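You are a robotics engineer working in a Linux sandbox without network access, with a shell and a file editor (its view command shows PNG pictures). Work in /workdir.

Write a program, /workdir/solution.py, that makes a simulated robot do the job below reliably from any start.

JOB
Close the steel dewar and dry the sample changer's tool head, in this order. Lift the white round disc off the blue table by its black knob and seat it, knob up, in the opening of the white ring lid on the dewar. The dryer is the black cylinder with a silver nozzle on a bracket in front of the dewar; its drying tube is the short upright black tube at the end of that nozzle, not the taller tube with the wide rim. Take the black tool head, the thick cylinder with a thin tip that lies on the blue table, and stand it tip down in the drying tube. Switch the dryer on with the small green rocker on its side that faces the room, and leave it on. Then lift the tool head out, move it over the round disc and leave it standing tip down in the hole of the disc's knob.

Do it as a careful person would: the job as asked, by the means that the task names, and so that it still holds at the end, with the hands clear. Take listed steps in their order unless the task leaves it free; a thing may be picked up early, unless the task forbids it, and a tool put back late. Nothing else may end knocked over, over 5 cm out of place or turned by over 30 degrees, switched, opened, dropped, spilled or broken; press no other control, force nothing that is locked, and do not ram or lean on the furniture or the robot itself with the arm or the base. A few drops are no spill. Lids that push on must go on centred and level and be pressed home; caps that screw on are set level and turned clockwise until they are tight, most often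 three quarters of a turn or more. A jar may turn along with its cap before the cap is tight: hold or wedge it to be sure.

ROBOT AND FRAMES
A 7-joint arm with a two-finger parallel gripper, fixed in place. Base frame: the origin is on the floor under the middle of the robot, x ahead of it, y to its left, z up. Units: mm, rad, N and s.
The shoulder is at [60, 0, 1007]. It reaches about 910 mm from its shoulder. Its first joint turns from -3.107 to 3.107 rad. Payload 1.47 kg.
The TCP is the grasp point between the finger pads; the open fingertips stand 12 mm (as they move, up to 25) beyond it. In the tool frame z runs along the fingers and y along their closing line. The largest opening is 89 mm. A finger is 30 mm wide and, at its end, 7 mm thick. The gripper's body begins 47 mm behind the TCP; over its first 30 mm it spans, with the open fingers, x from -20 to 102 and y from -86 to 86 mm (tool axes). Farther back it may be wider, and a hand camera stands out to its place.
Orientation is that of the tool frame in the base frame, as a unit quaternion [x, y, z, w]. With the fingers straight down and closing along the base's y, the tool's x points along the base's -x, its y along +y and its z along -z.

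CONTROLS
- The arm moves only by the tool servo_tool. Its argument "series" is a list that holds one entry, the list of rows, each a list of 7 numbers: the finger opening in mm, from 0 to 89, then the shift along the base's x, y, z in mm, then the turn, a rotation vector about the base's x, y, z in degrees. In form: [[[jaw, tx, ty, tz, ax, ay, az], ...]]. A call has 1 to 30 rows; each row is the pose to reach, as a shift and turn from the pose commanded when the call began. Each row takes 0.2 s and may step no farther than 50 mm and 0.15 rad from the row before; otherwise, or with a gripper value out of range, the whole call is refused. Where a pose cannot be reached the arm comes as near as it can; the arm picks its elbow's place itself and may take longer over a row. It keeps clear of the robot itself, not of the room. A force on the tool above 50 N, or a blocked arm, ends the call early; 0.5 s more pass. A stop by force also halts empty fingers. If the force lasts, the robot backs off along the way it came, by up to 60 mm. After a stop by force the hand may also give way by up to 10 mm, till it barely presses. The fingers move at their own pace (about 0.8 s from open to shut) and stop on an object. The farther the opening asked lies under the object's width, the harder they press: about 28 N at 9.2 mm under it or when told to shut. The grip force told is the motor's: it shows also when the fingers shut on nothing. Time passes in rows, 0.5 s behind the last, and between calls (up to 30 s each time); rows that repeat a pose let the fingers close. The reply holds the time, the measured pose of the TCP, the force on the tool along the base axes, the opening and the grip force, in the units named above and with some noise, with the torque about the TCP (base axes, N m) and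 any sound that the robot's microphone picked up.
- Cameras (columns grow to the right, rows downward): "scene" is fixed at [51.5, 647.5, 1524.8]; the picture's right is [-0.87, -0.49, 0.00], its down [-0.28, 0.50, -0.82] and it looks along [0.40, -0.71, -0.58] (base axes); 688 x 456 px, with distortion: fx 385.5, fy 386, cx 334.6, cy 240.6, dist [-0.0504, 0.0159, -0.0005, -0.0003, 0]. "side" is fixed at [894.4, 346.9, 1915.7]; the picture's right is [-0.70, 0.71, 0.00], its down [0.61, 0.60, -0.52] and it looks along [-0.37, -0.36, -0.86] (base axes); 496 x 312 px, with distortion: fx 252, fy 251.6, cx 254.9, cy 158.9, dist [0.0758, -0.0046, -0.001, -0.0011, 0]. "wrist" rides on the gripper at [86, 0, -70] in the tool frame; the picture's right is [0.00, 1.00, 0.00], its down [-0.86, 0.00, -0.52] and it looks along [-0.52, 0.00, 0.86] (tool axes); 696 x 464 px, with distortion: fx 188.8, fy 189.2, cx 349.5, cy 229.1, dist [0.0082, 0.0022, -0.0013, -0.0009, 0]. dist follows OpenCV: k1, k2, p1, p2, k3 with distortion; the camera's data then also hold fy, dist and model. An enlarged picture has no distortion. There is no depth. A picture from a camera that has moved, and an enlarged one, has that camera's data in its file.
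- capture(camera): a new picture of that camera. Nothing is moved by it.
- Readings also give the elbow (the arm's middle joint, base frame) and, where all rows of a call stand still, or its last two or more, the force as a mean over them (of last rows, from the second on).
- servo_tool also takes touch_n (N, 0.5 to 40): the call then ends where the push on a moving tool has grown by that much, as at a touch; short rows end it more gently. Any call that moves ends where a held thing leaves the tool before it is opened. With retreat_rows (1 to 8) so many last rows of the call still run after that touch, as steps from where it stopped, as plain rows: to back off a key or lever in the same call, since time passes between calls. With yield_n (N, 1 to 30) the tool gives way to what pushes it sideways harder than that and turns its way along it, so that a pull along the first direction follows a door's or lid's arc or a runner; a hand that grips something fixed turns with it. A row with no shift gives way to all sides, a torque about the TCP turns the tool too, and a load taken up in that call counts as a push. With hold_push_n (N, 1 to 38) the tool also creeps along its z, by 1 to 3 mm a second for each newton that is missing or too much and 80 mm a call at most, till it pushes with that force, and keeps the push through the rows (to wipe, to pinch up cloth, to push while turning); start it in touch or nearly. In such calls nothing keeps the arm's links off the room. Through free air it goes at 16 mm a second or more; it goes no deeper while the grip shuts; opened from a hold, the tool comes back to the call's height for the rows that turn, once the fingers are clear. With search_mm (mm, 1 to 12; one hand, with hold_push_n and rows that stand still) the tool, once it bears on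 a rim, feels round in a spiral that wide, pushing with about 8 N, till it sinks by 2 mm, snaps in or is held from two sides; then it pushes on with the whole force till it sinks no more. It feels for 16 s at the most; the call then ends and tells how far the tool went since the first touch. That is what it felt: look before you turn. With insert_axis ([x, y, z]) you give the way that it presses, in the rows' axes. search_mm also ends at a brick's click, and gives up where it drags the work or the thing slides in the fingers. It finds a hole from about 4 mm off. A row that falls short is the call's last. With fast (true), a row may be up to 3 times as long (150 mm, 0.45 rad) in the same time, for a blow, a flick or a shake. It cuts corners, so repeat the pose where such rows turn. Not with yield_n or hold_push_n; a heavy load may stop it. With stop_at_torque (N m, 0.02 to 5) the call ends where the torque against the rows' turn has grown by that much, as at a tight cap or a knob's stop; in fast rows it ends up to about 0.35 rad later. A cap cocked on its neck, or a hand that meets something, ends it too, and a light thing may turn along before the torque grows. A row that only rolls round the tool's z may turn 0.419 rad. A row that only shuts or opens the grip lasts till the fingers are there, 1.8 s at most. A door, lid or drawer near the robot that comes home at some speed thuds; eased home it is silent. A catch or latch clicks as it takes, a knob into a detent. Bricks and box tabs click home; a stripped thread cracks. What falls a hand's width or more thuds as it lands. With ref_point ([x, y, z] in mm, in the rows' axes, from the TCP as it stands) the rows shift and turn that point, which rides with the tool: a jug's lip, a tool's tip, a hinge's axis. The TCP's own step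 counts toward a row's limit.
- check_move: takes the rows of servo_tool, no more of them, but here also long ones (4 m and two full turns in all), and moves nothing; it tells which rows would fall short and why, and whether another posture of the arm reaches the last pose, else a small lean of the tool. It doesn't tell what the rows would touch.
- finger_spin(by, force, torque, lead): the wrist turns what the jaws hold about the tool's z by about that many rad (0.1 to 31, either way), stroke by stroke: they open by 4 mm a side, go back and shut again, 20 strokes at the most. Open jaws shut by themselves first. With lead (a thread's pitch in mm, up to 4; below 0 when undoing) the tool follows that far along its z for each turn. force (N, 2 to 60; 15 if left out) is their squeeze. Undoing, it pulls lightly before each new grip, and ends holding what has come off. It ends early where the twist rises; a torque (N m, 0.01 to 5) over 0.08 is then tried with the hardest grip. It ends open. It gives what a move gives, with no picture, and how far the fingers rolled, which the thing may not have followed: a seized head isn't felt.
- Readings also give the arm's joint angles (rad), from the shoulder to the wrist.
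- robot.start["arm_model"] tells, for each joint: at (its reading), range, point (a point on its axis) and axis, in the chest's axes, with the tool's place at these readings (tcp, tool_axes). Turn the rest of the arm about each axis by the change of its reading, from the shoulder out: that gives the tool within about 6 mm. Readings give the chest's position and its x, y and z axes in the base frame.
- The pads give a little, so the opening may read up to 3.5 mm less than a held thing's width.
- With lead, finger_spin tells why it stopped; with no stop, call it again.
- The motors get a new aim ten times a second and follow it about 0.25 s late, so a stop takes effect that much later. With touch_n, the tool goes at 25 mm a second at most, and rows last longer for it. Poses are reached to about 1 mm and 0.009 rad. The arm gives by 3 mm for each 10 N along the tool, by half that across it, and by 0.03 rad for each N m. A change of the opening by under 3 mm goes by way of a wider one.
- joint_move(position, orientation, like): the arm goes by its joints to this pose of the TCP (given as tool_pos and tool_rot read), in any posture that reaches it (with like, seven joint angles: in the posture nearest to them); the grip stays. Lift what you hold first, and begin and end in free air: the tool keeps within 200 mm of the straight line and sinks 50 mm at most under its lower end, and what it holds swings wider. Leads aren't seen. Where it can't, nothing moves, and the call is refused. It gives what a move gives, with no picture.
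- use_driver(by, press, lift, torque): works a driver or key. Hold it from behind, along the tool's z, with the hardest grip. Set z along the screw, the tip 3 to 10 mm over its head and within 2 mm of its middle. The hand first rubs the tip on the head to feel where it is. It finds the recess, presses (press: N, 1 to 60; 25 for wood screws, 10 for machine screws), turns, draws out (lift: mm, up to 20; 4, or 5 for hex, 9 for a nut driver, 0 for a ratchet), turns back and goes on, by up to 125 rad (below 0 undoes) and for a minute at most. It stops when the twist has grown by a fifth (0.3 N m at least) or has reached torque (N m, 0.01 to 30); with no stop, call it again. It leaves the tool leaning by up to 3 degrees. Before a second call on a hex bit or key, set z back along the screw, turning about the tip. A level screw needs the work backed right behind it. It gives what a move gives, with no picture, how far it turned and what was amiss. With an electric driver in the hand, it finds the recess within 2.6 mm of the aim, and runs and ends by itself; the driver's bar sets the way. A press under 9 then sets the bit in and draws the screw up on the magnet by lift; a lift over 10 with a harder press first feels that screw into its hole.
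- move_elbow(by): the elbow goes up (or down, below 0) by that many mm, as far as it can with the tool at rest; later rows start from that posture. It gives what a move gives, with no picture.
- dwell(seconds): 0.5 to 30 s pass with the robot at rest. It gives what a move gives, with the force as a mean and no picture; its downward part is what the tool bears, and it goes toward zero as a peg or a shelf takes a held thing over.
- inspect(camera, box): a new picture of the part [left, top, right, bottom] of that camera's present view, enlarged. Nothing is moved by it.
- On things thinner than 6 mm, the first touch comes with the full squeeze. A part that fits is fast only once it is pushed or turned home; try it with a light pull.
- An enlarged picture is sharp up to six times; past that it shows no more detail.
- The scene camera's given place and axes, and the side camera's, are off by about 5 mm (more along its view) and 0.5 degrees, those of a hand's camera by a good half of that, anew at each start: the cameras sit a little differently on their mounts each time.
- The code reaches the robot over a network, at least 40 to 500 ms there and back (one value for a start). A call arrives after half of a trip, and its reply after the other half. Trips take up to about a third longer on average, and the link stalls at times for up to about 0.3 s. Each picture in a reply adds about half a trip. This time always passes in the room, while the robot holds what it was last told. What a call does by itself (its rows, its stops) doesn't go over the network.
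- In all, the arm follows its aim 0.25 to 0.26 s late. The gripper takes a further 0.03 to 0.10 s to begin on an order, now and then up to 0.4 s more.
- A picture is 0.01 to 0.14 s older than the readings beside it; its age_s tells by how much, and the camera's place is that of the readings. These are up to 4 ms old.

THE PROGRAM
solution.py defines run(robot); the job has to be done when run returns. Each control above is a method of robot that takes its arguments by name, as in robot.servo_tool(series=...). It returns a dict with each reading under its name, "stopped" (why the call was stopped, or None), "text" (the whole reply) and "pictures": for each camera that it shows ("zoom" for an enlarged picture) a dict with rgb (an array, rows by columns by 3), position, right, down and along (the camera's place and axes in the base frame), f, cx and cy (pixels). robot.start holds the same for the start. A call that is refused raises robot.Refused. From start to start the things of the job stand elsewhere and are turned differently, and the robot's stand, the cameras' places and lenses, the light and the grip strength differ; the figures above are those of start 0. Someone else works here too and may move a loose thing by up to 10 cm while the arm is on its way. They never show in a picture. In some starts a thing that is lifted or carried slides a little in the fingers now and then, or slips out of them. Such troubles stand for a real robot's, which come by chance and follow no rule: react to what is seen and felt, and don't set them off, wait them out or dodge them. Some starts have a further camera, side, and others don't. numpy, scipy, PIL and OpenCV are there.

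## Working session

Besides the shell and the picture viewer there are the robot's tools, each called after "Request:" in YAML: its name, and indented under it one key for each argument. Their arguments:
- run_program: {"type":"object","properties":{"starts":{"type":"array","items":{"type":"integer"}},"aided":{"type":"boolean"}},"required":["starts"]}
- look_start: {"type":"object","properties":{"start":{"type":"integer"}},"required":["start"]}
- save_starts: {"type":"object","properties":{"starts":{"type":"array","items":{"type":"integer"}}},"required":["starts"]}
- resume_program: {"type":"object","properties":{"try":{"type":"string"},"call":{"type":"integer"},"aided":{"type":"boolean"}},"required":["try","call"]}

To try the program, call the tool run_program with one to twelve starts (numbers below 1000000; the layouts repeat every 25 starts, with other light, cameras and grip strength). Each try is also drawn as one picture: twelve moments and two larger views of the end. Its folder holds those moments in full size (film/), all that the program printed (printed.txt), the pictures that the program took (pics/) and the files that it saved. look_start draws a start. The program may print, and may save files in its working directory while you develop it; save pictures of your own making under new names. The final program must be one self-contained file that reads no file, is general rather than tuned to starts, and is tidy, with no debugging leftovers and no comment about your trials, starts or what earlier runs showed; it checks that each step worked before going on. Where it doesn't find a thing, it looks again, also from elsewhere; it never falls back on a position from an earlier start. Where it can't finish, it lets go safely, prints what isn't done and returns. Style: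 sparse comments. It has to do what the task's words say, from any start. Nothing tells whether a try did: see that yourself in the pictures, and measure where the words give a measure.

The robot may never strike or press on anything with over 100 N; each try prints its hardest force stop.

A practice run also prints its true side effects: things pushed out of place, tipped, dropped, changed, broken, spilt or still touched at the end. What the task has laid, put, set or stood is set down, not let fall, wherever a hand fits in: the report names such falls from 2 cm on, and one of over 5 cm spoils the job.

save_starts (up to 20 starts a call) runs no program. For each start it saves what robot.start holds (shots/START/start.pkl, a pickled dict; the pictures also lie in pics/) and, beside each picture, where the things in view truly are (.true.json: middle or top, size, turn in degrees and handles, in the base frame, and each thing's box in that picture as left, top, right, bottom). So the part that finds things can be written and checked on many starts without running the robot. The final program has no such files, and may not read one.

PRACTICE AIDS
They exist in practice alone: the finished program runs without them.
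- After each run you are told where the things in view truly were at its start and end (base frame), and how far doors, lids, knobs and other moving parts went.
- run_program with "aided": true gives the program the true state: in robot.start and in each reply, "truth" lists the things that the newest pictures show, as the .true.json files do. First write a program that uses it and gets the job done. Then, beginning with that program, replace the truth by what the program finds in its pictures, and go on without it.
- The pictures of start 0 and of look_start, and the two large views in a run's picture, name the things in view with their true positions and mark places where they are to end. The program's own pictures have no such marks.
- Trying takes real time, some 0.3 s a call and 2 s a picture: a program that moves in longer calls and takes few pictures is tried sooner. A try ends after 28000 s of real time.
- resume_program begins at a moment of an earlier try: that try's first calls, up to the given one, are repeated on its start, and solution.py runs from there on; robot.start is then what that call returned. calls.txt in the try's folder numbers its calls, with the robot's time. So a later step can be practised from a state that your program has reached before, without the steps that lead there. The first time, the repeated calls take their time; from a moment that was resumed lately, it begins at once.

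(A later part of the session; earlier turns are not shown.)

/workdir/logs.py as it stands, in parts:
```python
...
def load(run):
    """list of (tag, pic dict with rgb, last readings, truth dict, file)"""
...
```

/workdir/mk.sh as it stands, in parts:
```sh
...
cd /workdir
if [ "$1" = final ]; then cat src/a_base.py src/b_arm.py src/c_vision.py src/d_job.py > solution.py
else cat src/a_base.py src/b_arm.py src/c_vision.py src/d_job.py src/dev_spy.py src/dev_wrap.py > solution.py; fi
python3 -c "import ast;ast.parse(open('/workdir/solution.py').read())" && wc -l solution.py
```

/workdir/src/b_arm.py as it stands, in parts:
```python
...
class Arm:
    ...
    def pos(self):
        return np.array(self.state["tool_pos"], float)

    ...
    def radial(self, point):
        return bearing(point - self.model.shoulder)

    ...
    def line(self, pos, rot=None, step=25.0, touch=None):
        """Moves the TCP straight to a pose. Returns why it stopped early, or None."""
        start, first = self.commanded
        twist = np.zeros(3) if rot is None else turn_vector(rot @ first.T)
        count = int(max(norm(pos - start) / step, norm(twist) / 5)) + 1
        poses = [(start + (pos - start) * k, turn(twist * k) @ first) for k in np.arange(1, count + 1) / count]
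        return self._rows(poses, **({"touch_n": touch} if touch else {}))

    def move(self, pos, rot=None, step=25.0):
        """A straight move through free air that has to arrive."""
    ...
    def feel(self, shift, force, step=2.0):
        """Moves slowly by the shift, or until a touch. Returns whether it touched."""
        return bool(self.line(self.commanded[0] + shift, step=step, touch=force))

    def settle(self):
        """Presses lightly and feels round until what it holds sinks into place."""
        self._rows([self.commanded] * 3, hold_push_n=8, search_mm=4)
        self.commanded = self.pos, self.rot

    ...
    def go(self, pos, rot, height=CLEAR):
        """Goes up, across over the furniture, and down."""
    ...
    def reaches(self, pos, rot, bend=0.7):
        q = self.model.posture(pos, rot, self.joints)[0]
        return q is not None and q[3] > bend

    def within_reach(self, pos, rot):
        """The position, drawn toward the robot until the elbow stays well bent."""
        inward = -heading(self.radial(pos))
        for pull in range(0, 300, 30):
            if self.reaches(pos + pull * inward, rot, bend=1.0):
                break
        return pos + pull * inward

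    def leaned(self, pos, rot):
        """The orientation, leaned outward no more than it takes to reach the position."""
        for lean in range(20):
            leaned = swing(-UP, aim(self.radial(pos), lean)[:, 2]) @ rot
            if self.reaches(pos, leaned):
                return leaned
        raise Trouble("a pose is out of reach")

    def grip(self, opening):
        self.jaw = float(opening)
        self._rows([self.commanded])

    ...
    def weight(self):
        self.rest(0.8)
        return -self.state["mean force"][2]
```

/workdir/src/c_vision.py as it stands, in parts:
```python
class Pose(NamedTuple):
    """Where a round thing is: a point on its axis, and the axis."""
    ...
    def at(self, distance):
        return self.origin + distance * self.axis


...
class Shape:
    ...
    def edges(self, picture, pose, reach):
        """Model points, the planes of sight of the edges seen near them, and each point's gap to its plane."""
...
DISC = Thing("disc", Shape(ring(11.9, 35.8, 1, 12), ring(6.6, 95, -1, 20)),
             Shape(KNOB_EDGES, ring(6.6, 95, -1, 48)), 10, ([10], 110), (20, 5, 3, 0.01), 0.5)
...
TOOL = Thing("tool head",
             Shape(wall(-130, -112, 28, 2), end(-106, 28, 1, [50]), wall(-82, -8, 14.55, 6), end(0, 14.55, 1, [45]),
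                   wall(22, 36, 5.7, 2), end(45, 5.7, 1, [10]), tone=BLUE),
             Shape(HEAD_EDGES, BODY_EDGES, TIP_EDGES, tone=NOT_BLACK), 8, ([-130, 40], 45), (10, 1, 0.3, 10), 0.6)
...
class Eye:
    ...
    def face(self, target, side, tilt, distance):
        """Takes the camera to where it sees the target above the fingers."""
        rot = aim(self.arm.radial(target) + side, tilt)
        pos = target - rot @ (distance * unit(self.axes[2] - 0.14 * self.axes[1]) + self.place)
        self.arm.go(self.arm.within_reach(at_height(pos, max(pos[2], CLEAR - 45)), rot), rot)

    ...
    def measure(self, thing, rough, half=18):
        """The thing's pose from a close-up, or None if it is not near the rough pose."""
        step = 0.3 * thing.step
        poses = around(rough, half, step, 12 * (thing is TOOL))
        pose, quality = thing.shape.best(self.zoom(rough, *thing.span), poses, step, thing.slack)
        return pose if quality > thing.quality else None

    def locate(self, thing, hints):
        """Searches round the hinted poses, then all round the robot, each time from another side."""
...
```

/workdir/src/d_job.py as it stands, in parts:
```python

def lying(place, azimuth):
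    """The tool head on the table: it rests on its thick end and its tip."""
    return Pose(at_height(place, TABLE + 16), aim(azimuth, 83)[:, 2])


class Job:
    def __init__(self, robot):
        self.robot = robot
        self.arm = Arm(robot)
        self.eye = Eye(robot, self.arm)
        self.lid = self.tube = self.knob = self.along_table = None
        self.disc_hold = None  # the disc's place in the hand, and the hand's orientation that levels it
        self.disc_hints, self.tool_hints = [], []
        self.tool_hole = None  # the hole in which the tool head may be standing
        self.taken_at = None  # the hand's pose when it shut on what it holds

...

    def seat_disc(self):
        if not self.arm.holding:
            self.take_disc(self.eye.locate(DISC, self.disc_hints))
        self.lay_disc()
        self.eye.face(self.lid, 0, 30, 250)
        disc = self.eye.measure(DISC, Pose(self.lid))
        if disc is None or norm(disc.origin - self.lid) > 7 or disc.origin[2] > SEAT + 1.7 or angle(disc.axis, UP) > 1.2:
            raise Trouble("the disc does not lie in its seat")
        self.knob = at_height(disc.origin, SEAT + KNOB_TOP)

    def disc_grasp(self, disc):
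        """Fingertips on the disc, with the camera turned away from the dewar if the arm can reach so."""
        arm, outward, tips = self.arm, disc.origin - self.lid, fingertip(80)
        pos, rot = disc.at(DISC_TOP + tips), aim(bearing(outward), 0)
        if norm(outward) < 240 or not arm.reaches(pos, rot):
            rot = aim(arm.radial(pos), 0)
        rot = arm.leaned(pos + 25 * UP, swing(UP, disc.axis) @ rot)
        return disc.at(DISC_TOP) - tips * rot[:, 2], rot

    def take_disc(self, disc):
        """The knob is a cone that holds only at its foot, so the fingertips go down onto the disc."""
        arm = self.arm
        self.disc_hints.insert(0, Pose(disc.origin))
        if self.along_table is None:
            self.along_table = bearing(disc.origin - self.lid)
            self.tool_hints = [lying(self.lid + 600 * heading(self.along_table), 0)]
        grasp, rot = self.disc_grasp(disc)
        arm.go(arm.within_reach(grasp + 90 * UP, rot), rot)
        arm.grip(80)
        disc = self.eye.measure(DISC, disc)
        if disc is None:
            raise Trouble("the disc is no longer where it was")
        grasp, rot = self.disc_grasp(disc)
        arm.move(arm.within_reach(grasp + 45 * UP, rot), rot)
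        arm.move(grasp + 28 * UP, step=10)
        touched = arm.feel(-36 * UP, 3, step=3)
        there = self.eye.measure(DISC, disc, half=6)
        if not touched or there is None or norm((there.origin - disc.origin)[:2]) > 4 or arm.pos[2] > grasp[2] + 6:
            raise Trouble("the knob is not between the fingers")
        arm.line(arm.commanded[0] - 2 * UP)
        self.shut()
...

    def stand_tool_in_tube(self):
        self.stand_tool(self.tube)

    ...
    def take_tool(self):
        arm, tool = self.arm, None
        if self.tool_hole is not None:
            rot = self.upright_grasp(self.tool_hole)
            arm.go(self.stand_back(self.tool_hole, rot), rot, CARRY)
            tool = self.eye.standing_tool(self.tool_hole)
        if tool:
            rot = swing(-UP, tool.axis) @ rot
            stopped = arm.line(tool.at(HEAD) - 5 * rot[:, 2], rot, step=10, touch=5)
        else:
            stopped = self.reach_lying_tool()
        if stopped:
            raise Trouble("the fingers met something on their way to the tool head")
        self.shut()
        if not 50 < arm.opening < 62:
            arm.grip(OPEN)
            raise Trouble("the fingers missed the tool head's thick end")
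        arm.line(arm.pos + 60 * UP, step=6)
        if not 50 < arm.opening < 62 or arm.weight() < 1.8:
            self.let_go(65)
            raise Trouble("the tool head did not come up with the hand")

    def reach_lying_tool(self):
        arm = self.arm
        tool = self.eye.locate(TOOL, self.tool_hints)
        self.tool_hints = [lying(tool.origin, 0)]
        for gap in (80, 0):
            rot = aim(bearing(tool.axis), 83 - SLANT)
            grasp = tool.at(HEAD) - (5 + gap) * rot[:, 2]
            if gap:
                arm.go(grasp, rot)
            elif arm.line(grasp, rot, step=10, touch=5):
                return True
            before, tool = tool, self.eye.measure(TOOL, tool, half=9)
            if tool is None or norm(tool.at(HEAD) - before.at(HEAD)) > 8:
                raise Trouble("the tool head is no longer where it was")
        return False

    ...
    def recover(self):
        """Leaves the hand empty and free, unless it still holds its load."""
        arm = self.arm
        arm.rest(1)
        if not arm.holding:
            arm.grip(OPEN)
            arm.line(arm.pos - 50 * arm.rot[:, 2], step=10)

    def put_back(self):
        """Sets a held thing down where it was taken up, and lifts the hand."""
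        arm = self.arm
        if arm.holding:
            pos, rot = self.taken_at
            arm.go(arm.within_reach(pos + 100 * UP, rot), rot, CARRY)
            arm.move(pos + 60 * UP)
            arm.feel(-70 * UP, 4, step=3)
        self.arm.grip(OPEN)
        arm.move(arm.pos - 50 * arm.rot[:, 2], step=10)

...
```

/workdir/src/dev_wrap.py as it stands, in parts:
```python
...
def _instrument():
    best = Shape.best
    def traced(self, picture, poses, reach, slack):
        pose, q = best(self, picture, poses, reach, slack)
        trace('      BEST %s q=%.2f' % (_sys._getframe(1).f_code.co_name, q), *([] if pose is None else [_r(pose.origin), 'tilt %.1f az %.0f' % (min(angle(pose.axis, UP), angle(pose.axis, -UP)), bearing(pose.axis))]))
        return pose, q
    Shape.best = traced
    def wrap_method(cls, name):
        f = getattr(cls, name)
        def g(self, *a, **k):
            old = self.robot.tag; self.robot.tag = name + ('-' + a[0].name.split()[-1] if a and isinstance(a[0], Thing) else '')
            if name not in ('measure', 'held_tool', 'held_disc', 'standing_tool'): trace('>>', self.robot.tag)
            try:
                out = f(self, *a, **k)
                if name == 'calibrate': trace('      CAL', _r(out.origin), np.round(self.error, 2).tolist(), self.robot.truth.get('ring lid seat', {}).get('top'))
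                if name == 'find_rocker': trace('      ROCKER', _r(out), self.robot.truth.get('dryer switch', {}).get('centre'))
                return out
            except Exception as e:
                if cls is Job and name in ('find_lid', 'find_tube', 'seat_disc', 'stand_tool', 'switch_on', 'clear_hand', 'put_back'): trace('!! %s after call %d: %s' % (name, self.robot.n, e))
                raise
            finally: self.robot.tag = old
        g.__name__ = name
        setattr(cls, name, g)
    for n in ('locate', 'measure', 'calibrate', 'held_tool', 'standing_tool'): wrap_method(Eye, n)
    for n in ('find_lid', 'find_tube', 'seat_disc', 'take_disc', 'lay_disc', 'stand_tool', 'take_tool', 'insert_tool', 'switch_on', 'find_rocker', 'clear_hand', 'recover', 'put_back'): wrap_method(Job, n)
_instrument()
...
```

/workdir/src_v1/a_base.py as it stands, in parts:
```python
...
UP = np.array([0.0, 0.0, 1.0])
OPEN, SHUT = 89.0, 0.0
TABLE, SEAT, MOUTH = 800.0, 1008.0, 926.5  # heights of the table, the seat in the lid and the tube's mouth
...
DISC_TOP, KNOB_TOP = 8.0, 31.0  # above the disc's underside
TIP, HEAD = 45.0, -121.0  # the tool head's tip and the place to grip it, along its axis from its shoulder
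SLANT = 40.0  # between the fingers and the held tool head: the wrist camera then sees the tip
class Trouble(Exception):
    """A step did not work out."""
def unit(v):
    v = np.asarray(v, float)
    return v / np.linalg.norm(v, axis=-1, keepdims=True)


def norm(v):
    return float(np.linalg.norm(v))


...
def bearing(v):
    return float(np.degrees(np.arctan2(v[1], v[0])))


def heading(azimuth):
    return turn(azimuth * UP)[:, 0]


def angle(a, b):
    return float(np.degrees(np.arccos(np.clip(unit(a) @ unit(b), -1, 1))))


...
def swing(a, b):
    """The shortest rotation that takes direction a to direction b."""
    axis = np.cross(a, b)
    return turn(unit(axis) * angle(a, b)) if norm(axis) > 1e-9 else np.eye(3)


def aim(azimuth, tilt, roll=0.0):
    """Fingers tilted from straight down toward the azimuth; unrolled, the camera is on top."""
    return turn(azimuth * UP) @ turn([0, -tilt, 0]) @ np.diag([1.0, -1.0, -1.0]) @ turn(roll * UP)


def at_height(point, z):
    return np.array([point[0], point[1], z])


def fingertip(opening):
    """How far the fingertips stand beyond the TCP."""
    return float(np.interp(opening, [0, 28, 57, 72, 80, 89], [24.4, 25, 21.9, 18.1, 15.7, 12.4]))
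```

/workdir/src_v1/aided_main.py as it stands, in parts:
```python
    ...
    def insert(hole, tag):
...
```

Request:
run_program:
  starts: [8,19,14]
  aided: true

```text
start 8: the program ran to its end; ended at 3046 s after 907 calls; force stops 0; side effects: none; picture: runs/029_start8/film.png
truly, at the start (base frame, mm): round disc middle [478.0, 50.0, 815.0], turned 24.0 degrees; ring lid seat top [479.0, -318.0, 1008.0], turned -90.0 degrees; tool head middle [452.0, 322.0, 825.0], turned -90.0 degrees; drying tube top [235.0, -704.0, 882.0], turned -90.0 degrees; disc port top [478.0, 50.0, 786.0], turned 24.0 degrees
truly, at the end (base frame, mm): round disc middle [481.0, -318.0, 1023.0], turned 43.0 degrees; ring lid seat top [481.0, -318.0, 1008.0], turned -92.0 degrees; tool head middle [452.0, 322.0, 825.0], turned -90.0 degrees; drying tube top [235.0, -704.0, 882.0], turned -90.0 degrees; disc port top [481.0, -318.0, 994.0], turned 43.0 degrees; ring lid middle [481.0, -318.0, 1005.0], turned -92.0 degrees; small spot lamp middle [698.0, -116.0, 943.0], turned -90.0 degrees; spot lamp lead middle [649.0, -91.0, 883.0]; goniometer turntable middle [847.0, -224.0, 994.0], turned to 0.0 degrees (shut -16.0, open 16.0); right mirror knob middle [795.0, -54.0, 1033.0], turned to 40.0 degrees (shut -150.0, open 150.0); right shutter lamp middle [649.0, 24.0, 885.0], turned -90.0 degrees
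truly, parts that move: dryer switch turns from 12 (shut) to -12 (open) degrees: 12 at the start, 12 to 12 on the way, 12 at the end; right mirror knob turns from -150 (shut) to 150 (open) degrees: 40 at the start, 40 to 40 on the way, 40 at the end; left mirror knob turns from -150 (shut) to 150 (open) degrees: 0 at the start, 0 to 0 on the way, 0 at the end; cream cable tag turns from -70 (shut) to 70 (open) degrees: -0 at the start, -0 to -0 on the way, -0 at the end; yellow cable tag turns from -70 (shut) to 70 (open) degrees: 0 at the start, 0 to 0 on the way, 0 at the end; goniometer turntable turns from -16 (shut) to 16 (open) degrees: 0 at the start, 0 to 0 on the way, 0 at the end
3 events 2 in mm 19161 [747, 270] first 1
12 events 5 in mm 17292 [1776, 1680, 1080, 876, 1800] first 2
42 events 1 in mm 19656 [1512] first 2

start 19: the program ran to its end; ended at 3209 s after 1052 calls; force stops 0; side effects: none; picture: runs/029_start19/film.png
truly, at the start (base frame, mm): round disc middle [451.0, 119.0, 815.0], turned 174.0 degrees; ring lid seat top [429.0, -268.0, 1008.0], turned -90.0 degrees; tool head middle [402.0, 372.0, 825.0], turned -90.0 degrees; drying tube top [185.0, -654.0, 882.0], turned -90.0 degrees; dryer switch middle [147.0, -498.0, 863.0], turned to 12.0 degrees (shut 12.0, open -12.0); disc port top [451.0, 119.0, 786.0], turned 174.0 degrees; ring lid middle [429.0, -268.0, 1005.0], turned -90.0 degrees; green sample puck middle [495.0, -228.0, 862.0], turned -90.0 degrees; blue sample puck middle [465.0, -334.0, 862.0], turned -90.0 degrees; yellow cable tag middle [431.0, -98.0, 825.0], turned to 0.0 degrees (shut -70.0, open 70.0); small spot lamp middle [648.0, -66.0, 943.0], turned -90.0 degrees
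truly, at the end (base frame, mm): round disc middle [430.0, -269.0, 1023.0], turned -147.0 degrees; ring lid seat top [431.0, -269.0, 1008.0], turned -86.0 degrees; tool head middle [402.0, 372.0, 825.0], turned -90.0 degrees; drying tube top [185.0, -654.0, 882.0], turned -90.0 degrees; disc port top [430.0, -269.0, 994.0], turned -147.0 degrees; ring lid middle [431.0, -269.0, 1005.0], turned -86.0 degrees; blue sample puck middle [465.0, -334.0, 862.0], turned -90.0 degrees; yellow cable tag middle [431.0, -98.0, 825.0], turned to 0.0 degrees (shut -70.0, open 70.0); small spot lamp middle [648.0, -66.0, 943.0], turned -90.0 degrees; spot lamp lead middle [599.0, -41.0, 883.0]; goniometer turntable middle [797.0, -174.0, 994.0], turned to 0.0 degrees (shut -16.0, open 16.0); right mirror knob middle [745.0, -4.0, 1033.0], turned to 40.0 degrees (shut -150.0, open 150.0); right shutter lamp middle [599.0, 74.0, 885.0], turned -90.0 degrees
truly, parts that move: dryer switch turns from 12 (shut) to -12 (open) degrees: 12 at the start, 12 to 12 on the way, 12 at the end; yellow cable tag turns from -70 (shut) to 70 (open) degrees: 0 at the start, 0 to 0 on the way, 0 at the end; right mirror knob turns from -150 (shut) to 150 (open) degrees: 40 at the start, 40 to 40 on the way, 40 at the end; left mirror knob turns from -150 (shut) to 150 (open) degrees: 0 at the start, 0 to 0 on the way, 0 at the end; cream cable tag turns from -70 (shut) to 70 (open) degrees: -0 at the start, -0 to -0 on the way, -0 at the end; goniometer turntable turns from -16 (shut) to 16 (open) degrees: 0 at the start, 0 to 0 on the way, 0 at the end
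seat disc: the knob is not between the fingers
seat disc: the knob slid out of the fingers
3 events 5 in mm 19287 [1884, 210, 1761, 1965, 1371] first 1
12 events 5 in mm 15528 [624, 1080, 348, 1272, 108] first 1
42 events 3 in mm 14196 [1008, 798, 294] first 3

start 14: the program ran to its end; ended at 3530 s after 1005 calls; force stops 0; side effects: none; picture: runs/029_start14/film.png
truly, at the start (base frame, mm): round disc middle [244.0, 559.0, 815.0], turned 22.0 degrees; ring lid seat top [528.0, 291.0, 1008.0], turned -45.0 degrees; tool head middle [56.0, 724.0, 825.0], turned -45.0 degrees; drying tube top [628.0, -154.0, 882.0], turned -45.0 degrees; disc port top [244.0, 559.0, 786.0], turned 22.0 degrees; ring lid middle [528.0, 291.0, 1005.0], turned -45.0 degrees
truly, at the end (base frame, mm): round disc middle [530.0, 291.0, 1023.0], turned 20.0 degrees; ring lid seat top [530.0, 291.0, 1008.0], turned -42.0 degrees; tool head middle [56.0, 724.0, 825.0], turned -45.0 degrees; drying tube top [628.0, -154.0, 882.0], turned -45.0 degrees; disc port top [530.0, 291.0, 994.0], turned 20.0 degrees; ring lid middle [530.0, 291.0, 1005.0], turned -42.0 degrees; blue sample puck middle [600.0, 269.0, 862.0], turned -45.0 degrees; small spot lamp middle [540.0, 589.0, 943.0], turned -45.0 degrees; spot lamp lead middle [488.0, 571.0, 883.0]; goniometer turntable middle [721.0, 618.0, 994.0], turned to 0.0 degrees (shut -16.0, open 16.0); right mirror knob middle [565.0, 701.0, 1033.0], turned to 40.0 degrees (shut -150.0, open 150.0); right shutter lamp middle [407.0, 652.0, 885.0], turned -45.0 degrees
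truly, parts that move: dryer switch turns from 12 (shut) to -12 (open) degrees: 12 at the start, 12 to 12 on the way, 12 at the end; right mirror knob turns from -150 (shut) to 150 (open) degrees: 40 at the start, 40 to 40 on the way, 40 at the end; cream cable tag turns from -70 (shut) to 70 (open) degrees: -0 at the start, -0 to -0 on the way, -0 at the end; yellow cable tag turns from -70 (shut) to 70 (open) degrees: 0 at the start, 0 to 0 on the way, 0 at the end; left mirror knob turns from -150 (shut) to 150 (open) degrees: 0 at the start, 0 to 0 on the way, 0 at the end; goniometer turntable turns from -16 (shut) to 16 (open) degrees: 0 at the start, 0 to 0 on the way, 0 at the end
seat disc: the knob is not between the fingers
3 events 2 in mm 23310 [1530, 1620] first 0
12 events 2 in mm 18948 [1812, 1008] first 2
42 events 4 in mm 19782 [1260, 1260, 1890, 1260] first 1
```

```bash
cd /workdir && cat > haz2.py <<'EOF'
import pickle,numpy as np,glob,sys
from scipy.spatial.transform import Rotation as R
rows=[]
for run in sorted(sum([glob.glob('runs/'+a+'*') for a in ('026','027','029')],[])):
    L=pickle.load(open(run+'/log.pkl','rb'));T={};g=None;F=max(e['out'].get('gripper_force',0) for e in L);k=-1
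    for i,e in enumerate(L):
        o=e['out']; T.update({t['name']:t for t in o.get('truth',[]) if e['pics']})
        if 'opening' not in o: continue
        if o['gripper_force']>5 and e['tag']=='start' and L[i-1]['out'].get('opening',0)>75: k+=1
        if g is None and o['gripper_force']>0.88*F and 69<o['opening']<73 and e['tag']=='start' and L[i-1]['out'].get('opening',0)>75:
            r=R.from_quat(o['tool_rot']).as_matrix(); t=T['round disc']
            g=dict(run=run[5:],k=k,yaw=(t['yaw']-np.degrees(np.arctan2(r[1,0],r[0,0])))%360,o=o['opening'],n=0,first=True,per=(3,12,42)[k%3]*30 if '029' in run else 800); continue
        if g:
            dt=o['t']-L[i-1]['last']['t']; s=o.get('stopped') or ''
            bad=o['opening']<69 or 'left' in s
            if o['opening']>75 and not bad: g['end']=0; g['n']=2016 if '029' in run else g['n']; rows.append(g); g=None; continue
            if not g['first'] and (bad or dt>6 and 'as much' not in s): g['n']+=g['per']*(int(s.split('row ')[1].split(':')[0])/30 if 'left' in s else 0.5 if bad else 1)
            if bad: g['end']=2 if g['first'] else 1; rows.append(g); g=None
            else: g['first']=False
def table(name,f,edges,rows):
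    print(name,end=': ')
    for a,b in zip(edges,edges[1:]):
        S=[g for g in rows if a<=f(g)<b]
        print('[%g) %d/%.0fm f%d/%d'%(a,sum(g['end']==1 for g in S),sum(g['n'] for g in S)/1000,sum(g['end']==2 for g in S),len(S)),end=' | ')
    print()
print('027_8',[int(g['yaw']) for g in rows if g['run']=='027_start8'])
for name,S in (('029',[g for g in rows if '029' in g['run']]),('all',rows)):
    for P in (15,30,45,90): table(name+' %d'%P,lambda g:min(g['yaw']%P,P-g['yaw']%P),np.linspace(0,P/2+.01,6 if P<20 else 7).round(1),S)
    table(name+' o',lambda g:g['o'],[69,70.3,70.6,70.9,73],S)
EOF
python3 haz2.py
```

```text
027_8 [60, 57, 50, 46, 47, 49, 48, 52, 49, 49, 49, 45, 46, 52, 50, 47, 49, 48, 50, 47, 48, 44, 40, 33, 30, 34, 34]
029 15: [0) 5/32m f4/22 | [1.5) 3/34m f1/19 | [3) 7/29m f2/19 | [4.5) 7/34m f4/24 | [6) 8/35m f2/23 | 
029 30: [0) 4/37m f4/24 | [2.5) 6/28m f0/16 | [5) 6/17m f4/16 | [7.5) 8/41m f1/24 | [10) 3/19m f3/14 | [12.5) 3/22m f1/13 | 
029 45: [0) 5/11m f1/8 | [3.8) 6/18m f1/13 | [7.5) 12/32m f4/25 | [11.3) 2/19m f4/14 | [15) 2/44m f1/24 | [18.8) 3/40m f2/23 | 
029 90: [0) 2/7m f0/4 | [7.5) 5/22m f3/15 | [15) 0/38m f0/19 | [22.5) 5/46m f3/28 | [30) 9/29m f5/24 | [37.5) 9/22m f2/17 | 
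029 o: [69) 0/6m f1/4 | [70.3) 8/50m f3/31 | [70.6) 11/62m f5/40 | [70.9) 11/46m f4/32 | 
all 15: [0) 17/95m f5/42 | [1.5) 15/107m f2/43 | [3) 32/160m f10/72 | [4.5) 17/49m f5/36 | [6) 13/90m f4/38 | 
all 30: [0) 14/94m f4/40 | [2.5) 21/115m f7/52 | [5) 9/44m f5/24 | [7.5) 16/82m f2/38 | [10) 23/99m f6/48 | [12.5) 11/68m f2/29 | 
all 45: [0) 25/79m f7/42 | [3.8) 25/65m f3/38 | [7.5) 19/60m f5/36 | [11.3) 8/75m f4/28 | [15) 11/136m f2/49 | [18.8) 6/87m f5/38 | 
all 90: [0) 15/91m f4/33 | [7.5) 10/91m f4/32 | [15) 5/105m f0/36 | [22.5) 12/118m f7/51 | [30) 17/44m f5/32 | [37.5) 35/53m f6/47 | 
all o: [69) 1/19m f1/7 | [70.3) 15/106m f4/47 | [70.6) 48/246m f14/110 | [70.9) 30/130m f7/67 | 
```

```bash
cd /workdir && python3 - <<'EOF'
D='src/d_job.py'
s=open(D).read()
a,b=s.index("    def seat_disc(self):"),s.index("    def stand_tool_in_tube(self):")
s=s[:a]+'''    def seat_disc(self):
        if not self.arm.holding:
            self.take_disc()
        self.carry_disc()
        self.lay_disc()
        self.eye.face(self.lid, 0, 30, 250)
        disc = self.eye.measure(DISC, Pose(self.lid))
        if not disc or norm(disc.origin - self.lid) > 7 or disc.origin[2] > SEAT + 1.7 or angle(disc.axis, UP) > 1.2:
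            raise Trouble("the disc does not lie in its seat")
        self.knob = at_height(disc.origin, SEAT + KNOB_TOP)

    def disc_grasp(self, disc):
        """Fingertips flat on the disc; beside the dewar, the camera is turned away from it."""
        arm, outward, above = self.arm, disc.origin - self.lid, disc.at(50)
        azimuth = bearing(outward) if norm(outward) > 200 else arm.radial(above)
        tilt = swing(UP, disc.axis) if angle(disc.axis, UP) > 1.5 else np.eye(3)
        rot = tilt @ aim(azimuth + self.knob_side, 0)
        if not arm.reaches(above, rot):
            rot = arm.leaned(above, tilt @ aim(arm.radial(above), 0))
        return disc.at(DISC_TOP) - fingertip(80) * rot[:, 2], rot

    def take_disc(self):
        """The knob is a cone that holds only at its foot, so the fingertips go down onto the disc."""
        arm = self.arm
        disc = self.eye.locate(DISC, self.disc_hints)
        self.disc_hints.insert(0, Pose(disc.origin))
        if self.along_table is None:
            self.along_table = bearing(disc.origin - self.lid)
        grasp, rot = self.disc_grasp(disc)
        arm.go(arm.within_reach(grasp + 90 * UP, rot), rot)
        arm.grip(80)
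        disc = self.eye.measure(DISC, disc)
        if not disc:
            raise Trouble("the disc is no longer where it was")
        grasp, rot = self.disc_grasp(disc)
        arm.move(arm.within_reach(grasp + 45 * UP, rot), rot)
        arm.move(grasp + 28 * UP, step=10)
        touched = arm.feel(-36 * UP, 3, step=3)
        there = self.eye.measure(DISC, disc, half=6)
        if not touched or not there or norm((there.origin - disc.origin)[:2]) > 4 or arm.pos[2] > grasp[2] + 6:
            raise Trouble("the knob is not between the fingers")
        arm.line(arm.commanded[0] - 2 * UP)
        self.shut()
        self.knob_side = 22 - self.knob_side
        arm.line(arm.pos + 20 * UP, step=4)
        if arm.opening < KNOB_GRIP or arm.weight() < 1.2:
            self.let_go()
            raise Trouble("the knob slid out of the fingers")

    def carry_disc(self):
        """Raises the disc over the table, clear of the dewar's flange, and takes it low over the lid."""
        arm, over = self.arm, self.lid + 72 * UP
        level = aim(bearing(arm.rot[:, 0]), 0)
        if arm.pos[2] < SEAT:
            outward = at_height(arm.pos - self.lid, 0)
            beside = over + 360 * unit(outward)
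            if norm(outward) < 350:
                arm.move(at_height(beside, arm.pos[2]), step=15)
            arm.move(beside, arm.leaned(beside, level))
        self.disc_hints.insert(0, Pose(self.lid))
        arm.move(over, arm.leaned(over, level))
        if arm.opening < KNOB_GRIP:
            self.let_go()
            raise Trouble("the knob slid in the fingers")

    def lay_disc(self):
        arm = self.arm
        rot = arm.leaned(self.lid + 30 * UP, aim(bearing(arm.rot[:, 0]), 0))
        seated = self.lid + (fingertip(arm.opening) + DISC_TOP) * rot[:, 2] * -1
        arm.move(seated + 14 * UP, rot, step=6)
        arm.feel(-22 * UP, 4)
        if arm.holding and arm.pos[2] > seated[2] + 2:
            arm.settle()
        arm.grip(82)
        arm.move(arm.within_reach(arm.pos + 40 * UP, rot), step=10)
        arm.grip(OPEN)

    def shut(self):
        self.arm.grip(SHUT)
        self.taken_at = self.arm.pos, self.arm.rot

    def let_go(self):
        """Lowers whatever is between the fingers until it is borne, and opens."""
        if self.arm.jaw == SHUT and self.arm.opening > 4:
            self.arm.feel(-70 * UP, 3, step=3)
        self.arm.grip(OPEN)

'''.replace("self.lid + (fingertip(arm.opening) + DISC_TOP) * rot[:, 2] * -1","self.lid - (fingertip(arm.opening) + DISC_TOP) * rot[:, 2]")+s[b:]
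def sub(a,b):
    global s
    assert s.count(a)==1,(a,s.count(a)); s=s.replace(a,b)
sub("        self.disc_hold = None  # the disc's place in the hand, and the hand's orientation that levels it\n","        self.knob_side = 0  # a second grip on the knob comes from another side\n")
sub("self.let_go(65)","self.let_go()")
sub('''        tool = self.eye.locate(TOOL, self.tool_hints)
        self.tool_hints = [lying(tool.origin, 0)]
''','''        tool = self.eye.locate(TOOL, self.tool_hints + [lying(self.lid + 600 * heading(self.along_table))])
        self.tool_hints = [lying(tool.origin)]
''')
sub('''def lying(place, azimuth):''','''def lying(place):''')
sub("aim(azimuth, 83)[:, 2])","aim(0, 83)[:, 2])")
sub('''        if not arm.holding:
            arm.grip(OPEN)
            arm.line''','''        if not arm.holding:
            self.let_go()
            arm.line''')
sub('''            arm.feel(-70 * UP, 4, step=3)
        self.arm.grip(OPEN)
''','''        self.let_go()
''')
open(D,'w').write(s)
s=open('src/a_base.py').read()
sub("TIP, HEAD =","KNOB_GRIP = 68.5  # a smaller opening means that the fingers have left the knob's foot\nTIP, HEAD =")
open('src/a_base.py','w').write(s)
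s=open('src/dev_wrap.py').read()
sub("'take_disc', 'lay_disc'","'take_disc', 'carry_disc', 'lay_disc'")
open('src/dev_wrap.py','w').write(s)
EOF
sh mk.sh dev
```

```text
906 solution.py
```

Request:
run_program:
  starts: [10,11,12,13,14,15,16,17]
  aided: true

```text
start 10: the program ran to its end; ended at 349 s after 381 calls; force stops 0; side effects: right lamp tipped; right lamp was pushed out of place; picture: runs/030_start10/film.png
truly, at the start (base frame, mm): round disc middle [679.0, 184.0, 815.0], turned 111.0 degrees; ring lid seat top [679.0, -168.0, 1008.0], turned -90.0 degrees; tool head middle [652.0, 472.0, 825.0], turned -90.0 degrees; drying tube top [435.0, -553.0, 882.0], turned -90.0 degrees; dryer switch middle [397.0, -397.0, 863.0], turned to 12.0 degrees (shut 12.0, open -12.0); disc port top [679.0, 184.0, 786.0], turned 111.0 degrees
truly, at the end (base frame, mm): round disc middle [760.0, 155.0, 820.0], turned 166.0 degrees; ring lid seat top [679.0, -168.0, 1008.0], turned -90.0 degrees; tool head middle [652.0, 472.0, 825.0], turned -90.0 degrees; drying tube top [435.0, -553.0, 882.0], turned -90.0 degrees; dryer switch middle [397.0, -397.0, 863.0], turned to 12.0 degrees (shut 12.0, open -12.0); disc port top [753.0, 153.0, 849.0], turned 166.0 degrees
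truly, parts that move: dryer switch turns from 12 (shut) to -12 (open) degrees: 12 at the start, 12 to 12 on the way, 12 at the end; cream cable tag turns from -70 (shut) to 70 (open) degrees: -0 at the start, -0 to -0 on the way, -0 at the end; yellow cable tag turns from -70 (shut) to 70 (open) degrees: 0 at the start, 0 to 0 on the way, 0 at the end; right mirror knob turns from -150 (shut) to 150 (open) degrees: 40 at the start, 40 to 40 on the way, 40 at the end; left mirror knob turns from -150 (shut) to 150 (open) degrees: 0 at the start, 0 to 0 on the way, 0 at the end
seat disc: a move was stopped: stopped in row 5: the held thing left the tool; the commanded pose is now the measured one
seat disc: the disc is not to be found
seat disc: the disc is not to be found
seat disc: the disc is not to be found
seat disc: the disc is not to be found
seat disc: the disc is not to be found
Not done: seat disc, find tube, stand tool in tube, switch on, stand tool in knob, clear hand

start 11: the program ran to its end; ended at 235 s after 104 calls; force stops 0; side effects: none; picture: runs/030_start11/film.png
truly, at the start (base frame, mm): round disc middle [647.0, 237.0, 815.0], turned -177.0 degrees; ring lid seat top [629.0, -168.0, 1008.0], turned -90.0 degrees; tool head middle [602.0, 472.0, 825.0], turned -90.0 degrees; drying tube top [385.0, -554.0, 882.0], turned -90.0 degrees; dryer switch middle [347.0, -398.0, 863.0], turned to 12.0 degrees (shut 12.0, open -12.0); disc port top [647.0, 237.0, 786.0], turned -177.0 degrees; ring lid middle [629.0, -168.0, 1005.0], turned -90.0 degrees
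truly, at the end (base frame, mm): round disc middle [629.0, -169.0, 1023.0], turned -177.0 degrees; ring lid seat top [629.0, -168.0, 1008.0], turned -90.0 degrees; tool head middle [626.0, -167.0, 1086.0], turned -26.0 degrees; drying tube top [385.0, -554.0, 882.0], turned -90.0 degrees; dryer switch middle [347.0, -398.0, 863.0], turned to -12.0 degrees (shut 12.0, open -12.0); disc port top [629.0, -169.0, 994.0], turned -177.0 degrees; ring lid middle [629.0, -168.0, 1005.0], turned -90.0 degrees; cream cable tag middle [618.0, -4.0, 834.0], turned to -0.0 degrees (shut -70.0, open 70.0); blue sample puck middle [665.0, -234.0, 862.0], turned -90.0 degrees; yellow cable tag middle [631.0, 2.0, 825.0], turned to 0.0 degrees (shut -70.0, open 70.0)
truly, parts that move: dryer switch turns from 12 (shut) to -12 (open) degrees: 12 at the start, -12 to 12 on the way, -12 at the end; cream cable tag turns from -70 (shut) to 70 (open) degrees: -0 at the start, -0 to -0 on the way, -0 at the end; yellow cable tag turns from -70 (shut) to 70 (open) degrees: 0 at the start, 0 to 0 on the way, 0 at the end; left mirror knob turns from -150 (shut) to 150 (open) degrees: 0 at the start, 0 to 0 on the way, 0 at the end; right mirror knob turns from -150 (shut) to 150 (open) degrees: 40 at the start, 40 to 40 on the way, 40 at the end; goniometer turntable turns from -16 (shut) to 16 (open) degrees: 0 at the start, 0 to 0 on the way, 0 at the end; red stop button slides from 0 (shut) to 5 (open) mm: 0 at the start, 0 to 0 on the way, 0 at the end
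The dewar is closed, the dryer is on and the tool head stands in the disc's knob.

start 12: the program ran to its end; ended at 232 s after 109 calls; force stops 0; side effects: none; picture: runs/030_start12/film.png
truly, at the start (base frame, mm): round disc middle [677.0, 153.0, 815.0], turned -31.0 degrees; ring lid seat top [679.0, -218.0, 1008.0], turned -90.0 degrees; tool head middle [652.0, 422.0, 825.0], turned -90.0 degrees; drying tube top [435.0, -604.0, 882.0], turned -90.0 degrees; disc port top [677.0, 153.0, 786.0], turned -31.0 degrees
truly, at the end (base frame, mm): round disc middle [676.0, -217.0, 1023.0], turned -30.0 degrees; ring lid seat top [677.0, -218.0, 1008.0], turned -90.0 degrees; tool head middle [673.0, -216.0, 1086.0], turned -28.0 degrees; drying tube top [435.0, -604.0, 882.0], turned -90.0 degrees; dryer switch middle [397.0, -448.0, 863.0], turned to -12.0 degrees (shut 12.0, open -12.0); disc port top [676.0, -217.0, 994.0], turned -30.0 degrees; ring lid middle [677.0, -218.0, 1005.0], turned -90.0 degrees; cream cable tag middle [668.0, -54.0, 834.0], turned to -0.0 degrees (shut -70.0, open 70.0); blue sample puck middle [715.0, -284.0, 862.0], turned -90.0 degrees; yellow cable tag middle [681.0, -48.0, 825.0], turned to 0.0 degrees (shut -70.0, open 70.0)
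truly, parts that move: cream cable tag turns from -70 (shut) to 70 (open) degrees: -0 at the start, -0 to -0 on the way, -0 at the end; yellow cable tag turns from -70 (shut) to 70 (open) degrees: 0 at the start, 0 to 0 on the way, 0 at the end; dryer switch turns from 12 (shut) to -12 (open) degrees: 12 at the start, -12 to 12 on the way, -12 at the end; right mirror knob turns from -150 (shut) to 150 (open) degrees: 40 at the start, 40 to 40 on the way, 40 at the end; left mirror knob turns from -150 (shut) to 150 (open) degrees: 0 at the start, 0 to 0 on the way, 0 at the end; goniometer turntable turns from -16 (shut) to 16 (open) degrees: 0 at the start, 0 to 0 on the way, 0 at the end; red stop button slides from 0 (shut) to 5 (open) mm: 0 at the start, 0 to 0 on the way, 0 at the end
The dewar is closed, the dryer is on and the tool head stands in the disc's knob.

start 13: the program ran to its end; ended at 253 s after 105 calls; force stops 0; side effects: none; picture: runs/030_start13/film.png
truly, at the start (base frame, mm): round disc middle [605.0, 170.0, 815.0], turned -171.0 degrees; ring lid seat top [629.0, -218.0, 1008.0], turned -90.0 degrees; tool head middle [602.0, 422.0, 825.0], turned -90.0 degrees; drying tube top [385.0, -604.0, 882.0], turned -90.0 degrees; disc port top [605.0, 170.0, 786.0], turned -171.0 degrees; ring lid middle [629.0, -218.0, 1005.0], turned -90.0 degrees
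truly, at the end (base frame, mm): round disc middle [626.0, -218.0, 1023.0], turned -170.0 degrees; ring lid seat top [627.0, -218.0, 1008.0], turned -88.0 degrees; tool head middle [623.0, -216.0, 1086.0], turned -30.0 degrees; drying tube top [385.0, -604.0, 882.0], turned -90.0 degrees; dryer switch middle [347.0, -448.0, 863.0], turned to -12.0 degrees (shut 12.0, open -12.0); disc port top [626.0, -218.0, 994.0], turned -170.0 degrees; ring lid middle [627.0, -218.0, 1005.0], turned -88.0 degrees; yellow cable tag middle [631.0, -48.0, 825.0], turned to 0.0 degrees (shut -70.0, open 70.0); small spot lamp middle [848.0, -16.0, 943.0], turned -90.0 degrees
truly, parts that move: yellow cable tag turns from -70 (shut) to 70 (open) degrees: 0 at the start, 0 to 0 on the way, 0 at the end; dryer switch turns from 12 (shut) to -12 (open) degrees: 12 at the start, -12 to 12 on the way, -12 at the end; right mirror knob turns from -150 (shut) to 150 (open) degrees: 40 at the start, 40 to 40 on the way, 40 at the end; left mirror knob turns from -150 (shut) to 150 (open) degrees: 0 at the start, 0 to 0 on the way, 0 at the end; cream cable tag turns from -70 (shut) to 70 (open) degrees: -0 at the start, -0 to -0 on the way, -0 at the end; goniometer turntable turns from -16 (shut) to 16 (open) degrees: 0 at the start, 0 to 0 on the way, 0 at the end; red stop button slides from 0 (shut) to 5 (open) mm: 0 at the start, 0 to 0 on the way, 0 at the end
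The dewar is closed, the dryer is on and the tool head stands in the disc's knob.

start 14: the program ran to its end; ended at 253 s after 125 calls; force stops 0; side effects: none; picture: runs/030_start14/film.png
truly, at the start (base frame, mm): round disc middle [244.0, 559.0, 815.0], turned 22.0 degrees; ring lid seat top [528.0, 291.0, 1008.0], turned -45.0 degrees; tool head middle [56.0, 724.0, 825.0], turned -45.0 degrees; drying tube top [628.0, -154.0, 882.0], turned -45.0 degrees; disc port top [244.0, 559.0, 786.0], turned 22.0 degrees; ring lid middle [528.0, 291.0, 1005.0], turned -45.0 degrees
truly, at the end (base frame, mm): round disc middle [529.0, 290.0, 1023.0], turned 23.0 degrees; ring lid seat top [528.0, 291.0, 1008.0], turned -45.0 degrees; tool head middle [525.0, 290.0, 1086.0], turned 23.0 degrees; drying tube top [628.0, -154.0, 882.0], turned -45.0 degrees; dryer switch middle [491.0, -71.0, 863.0], turned to -12.0 degrees (shut 12.0, open -12.0); disc port top [529.0, 290.0, 994.0], turned 23.0 degrees; ring lid middle [528.0, 291.0, 1005.0], turned -45.0 degrees; blue sample puck middle [600.0, 269.0, 862.0], turned -45.0 degrees
truly, parts that move: dryer switch turns from 12 (shut) to -12 (open) degrees: 12 at the start, -12 to 12 on the way, -12 at the end; right mirror knob turns from -150 (shut) to 150 (open) degrees: 40 at the start, 40 to 40 on the way, 40 at the end; cream cable tag turns from -70 (shut) to 70 (open) degrees: -0 at the start, -0 to -0 on the way, -0 at the end; yellow cable tag turns from -70 (shut) to 70 (open) degrees: 0 at the start, 0 to 0 on the way, 0 at the end; left mirror knob turns from -150 (shut) to 150 (open) degrees: 0 at the start, 0 to 0 on the way, 0 at the end; goniometer turntable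 turns from -16 (shut) to 16 (open) degrees: 0 at the start, 0 to 0 on the way, 0 at the end; red stop button slides from 0 (shut) to 5 (open) mm: 0 at the start, 0 to 0 on the way, 0 at the end
seat disc: the knob slid out of the fingers
The dewar is closed, the dryer is on and the tool head stands in the disc's knob.

start 15: the program ran to its end; ended at 281 s after 123 calls; force stops 0; side effects: none; picture: runs/030_start15/film.png
truly, at the start (base frame, mm): round disc middle [219.0, 515.0, 815.0], turned -140.0 degrees; ring lid seat top [493.0, 255.0, 1008.0], turned -45.0 degrees; tool head middle [21.0, 689.0, 825.0], turned -45.0 degrees; drying tube top [593.0, -190.0, 882.0], turned -45.0 degrees; dryer switch middle [456.0, -106.0, 863.0], turned to 12.0 degrees (shut 12.0, open -12.0); disc port top [219.0, 515.0, 786.0], turned -140.0 degrees; ring lid middle [493.0, 255.0, 1005.0], turned -45.0 degrees
truly, at the end (base frame, mm): round disc middle [490.0, 255.0, 1023.0], turned -138.0 degrees; ring lid seat top [491.0, 255.0, 1008.0], turned -42.0 degrees; tool head middle [486.0, 253.0, 1086.0], turned 22.0 degrees; drying tube top [593.0, -190.0, 882.0], turned -45.0 degrees; dryer switch middle [456.0, -106.0, 863.0], turned to -12.0 degrees (shut 12.0, open -12.0); disc port top [490.0, 255.0, 994.0], turned -138.0 degrees; ring lid middle [491.0, 255.0, 1005.0], turned -42.0 degrees; blue sample puck middle [565.0, 234.0, 862.0], turned -45.0 degrees
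truly, parts that move: dryer switch turns from 12 (shut) to -12 (open) degrees: 12 at the start, -12 to 12 on the way, -12 at the end; cream cable tag turns from -70 (shut) to 70 (open) degrees: -0 at the start, -0 to -0 on the way, -0 at the end; yellow cable tag turns from -70 (shut) to 70 (open) degrees: 0 at the start, 0 to 0 on the way, 0 at the end; right mirror knob turns from -150 (shut) to 150 (open) degrees: 40 at the start, 40 to 40 on the way, 40 at the end; left mirror knob turns from -150 (shut) to 150 (open) degrees: 0 at the start, 0 to 0 on the way, 0 at the end; goniometer turntable turns from -16 (shut) to 16 (open) degrees: 0 at the start, 0 to 0 on the way, 0 at the end; red stop button slides from 0 (shut) to 5 (open) mm: 0 at the start, 0 to 0 on the way, 0 at the end
seat disc: the knob is not between the fingers
The dewar is closed, the dryer is on and the tool head stands in the disc's knob.

start 16: the program ran to its end; ended at 252 s after 103 calls; force stops 0; side effects: none; picture: runs/030_start16/film.png
truly, at the start (base frame, mm): round disc middle [266.0, 649.0, 815.0], turned 132.0 degrees; ring lid seat top [528.0, 362.0, 1008.0], turned -45.0 degrees; tool head middle [56.0, 795.0, 825.0], turned -45.0 degrees; drying tube top [628.0, -84.0, 882.0], turned -45.0 degrees; disc port top [266.0, 649.0, 786.0], turned 132.0 degrees; ring lid middle [528.0, 362.0, 1005.0], turned -45.0 degrees
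truly, at the end (base frame, mm): round disc middle [528.0, 361.0, 1023.0], turned 132.0 degrees; ring lid seat top [528.0, 362.0, 1008.0], turned -45.0 degrees; tool head middle [525.0, 356.0, 1086.0], turned 29.0 degrees; drying tube top [628.0, -84.0, 882.0], turned -45.0 degrees; disc port top [528.0, 361.0, 994.0], turned 132.0 degrees; ring lid middle [528.0, 362.0, 1005.0], turned -45.0 degrees; blue sample puck middle [600.0, 340.0, 862.0], turned -45.0 degrees
truly, parts that move: dryer switch turns from 12 (shut) to -12 (open) degrees: 12 at the start, -12 to 12 on the way, -12 at the end; right mirror knob turns from -150 (shut) to 150 (open) degrees: 40 at the start, 40 to 40 on the way, 40 at the end; left mirror knob turns from -150 (shut) to 150 (open) degrees: 0 at the start, 0 to 0 on the way, 0 at the end; yellow cable tag turns from -70 (shut) to 70 (open) degrees: 0 at the start, 0 to 0 on the way, 0 at the end; goniometer turntable turns from -16 (shut) to 16 (open) degrees: 0 at the start, 0 to 0 on the way, 0 at the end; red stop button slides from 0 (shut) to 5 (open) mm: 0 at the start, 0 to 0 on the way, 0 at the end
The dewar is closed, the dryer is on and the tool head stands in the disc's knob.

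start 17: the program ran to its end; ended at 217 s after 104 calls; force stops 0; side effects: none; picture: runs/030_start17/film.png
truly, at the start (base frame, mm): round disc middle [641.0, 151.0, 815.0], turned -13.0 degrees; ring lid seat top [629.0, -168.0, 1008.0], turned -90.0 degrees; tool head middle [602.0, 472.0, 825.0], turned -90.0 degrees; drying tube top [385.0, -554.0, 882.0], turned -90.0 degrees; disc port top [641.0, 151.0, 786.0], turned -13.0 degrees; ring lid middle [629.0, -168.0, 1005.0], turned -90.0 degrees
truly, at the end (base frame, mm): round disc middle [628.0, -168.0, 1023.0], turned -12.0 degrees; ring lid seat top [629.0, -168.0, 1008.0], turned -90.0 degrees; tool head middle [625.0, -167.0, 1086.0], turned -25.0 degrees; drying tube top [385.0, -554.0, 882.0], turned -90.0 degrees; dryer switch middle [347.0, -398.0, 863.0], turned to -12.0 degrees (shut 12.0, open -12.0); disc port top [628.0, -168.0, 994.0], turned -12.0 degrees; ring lid middle [629.0, -168.0, 1005.0], turned -90.0 degrees; cream cable tag middle [618.0, -4.0, 834.0], turned to -0.0 degrees (shut -70.0, open 70.0); blue sample puck middle [665.0, -234.0, 862.0], turned -90.0 degrees; yellow cable tag middle [631.0, 2.0, 825.0], turned to 0.0 degrees (shut -70.0, open 70.0)
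truly, parts that move: cream cable tag turns from -70 (shut) to 70 (open) degrees: -0 at the start, -0 to -0 on the way, -0 at the end; yellow cable tag turns from -70 (shut) to 70 (open) degrees: 0 at the start, 0 to 0 on the way, 0 at the end; dryer switch turns from 12 (shut) to -12 (open) degrees: 12 at the start, -12 to 12 on the way, -12 at the end; right mirror knob turns from -150 (shut) to 150 (open) degrees: 40 at the start, 40 to 40 on the way, 40 at the end; left mirror knob turns from -150 (shut) to 150 (open) degrees: 0 at the start, 0 to 0 on the way, 0 at the end; goniometer turntable turns from -16 (shut) to 16 (open) degrees: 0 at the start, 0 to 0 on the way, 0 at the end; red stop button slides from 0 (shut) to 5 (open) mm: 0 at the start, 0 to 0 on the way, 0 at the end
The dewar is closed, the dryer is on and the tool head stands in the disc's knob.
```

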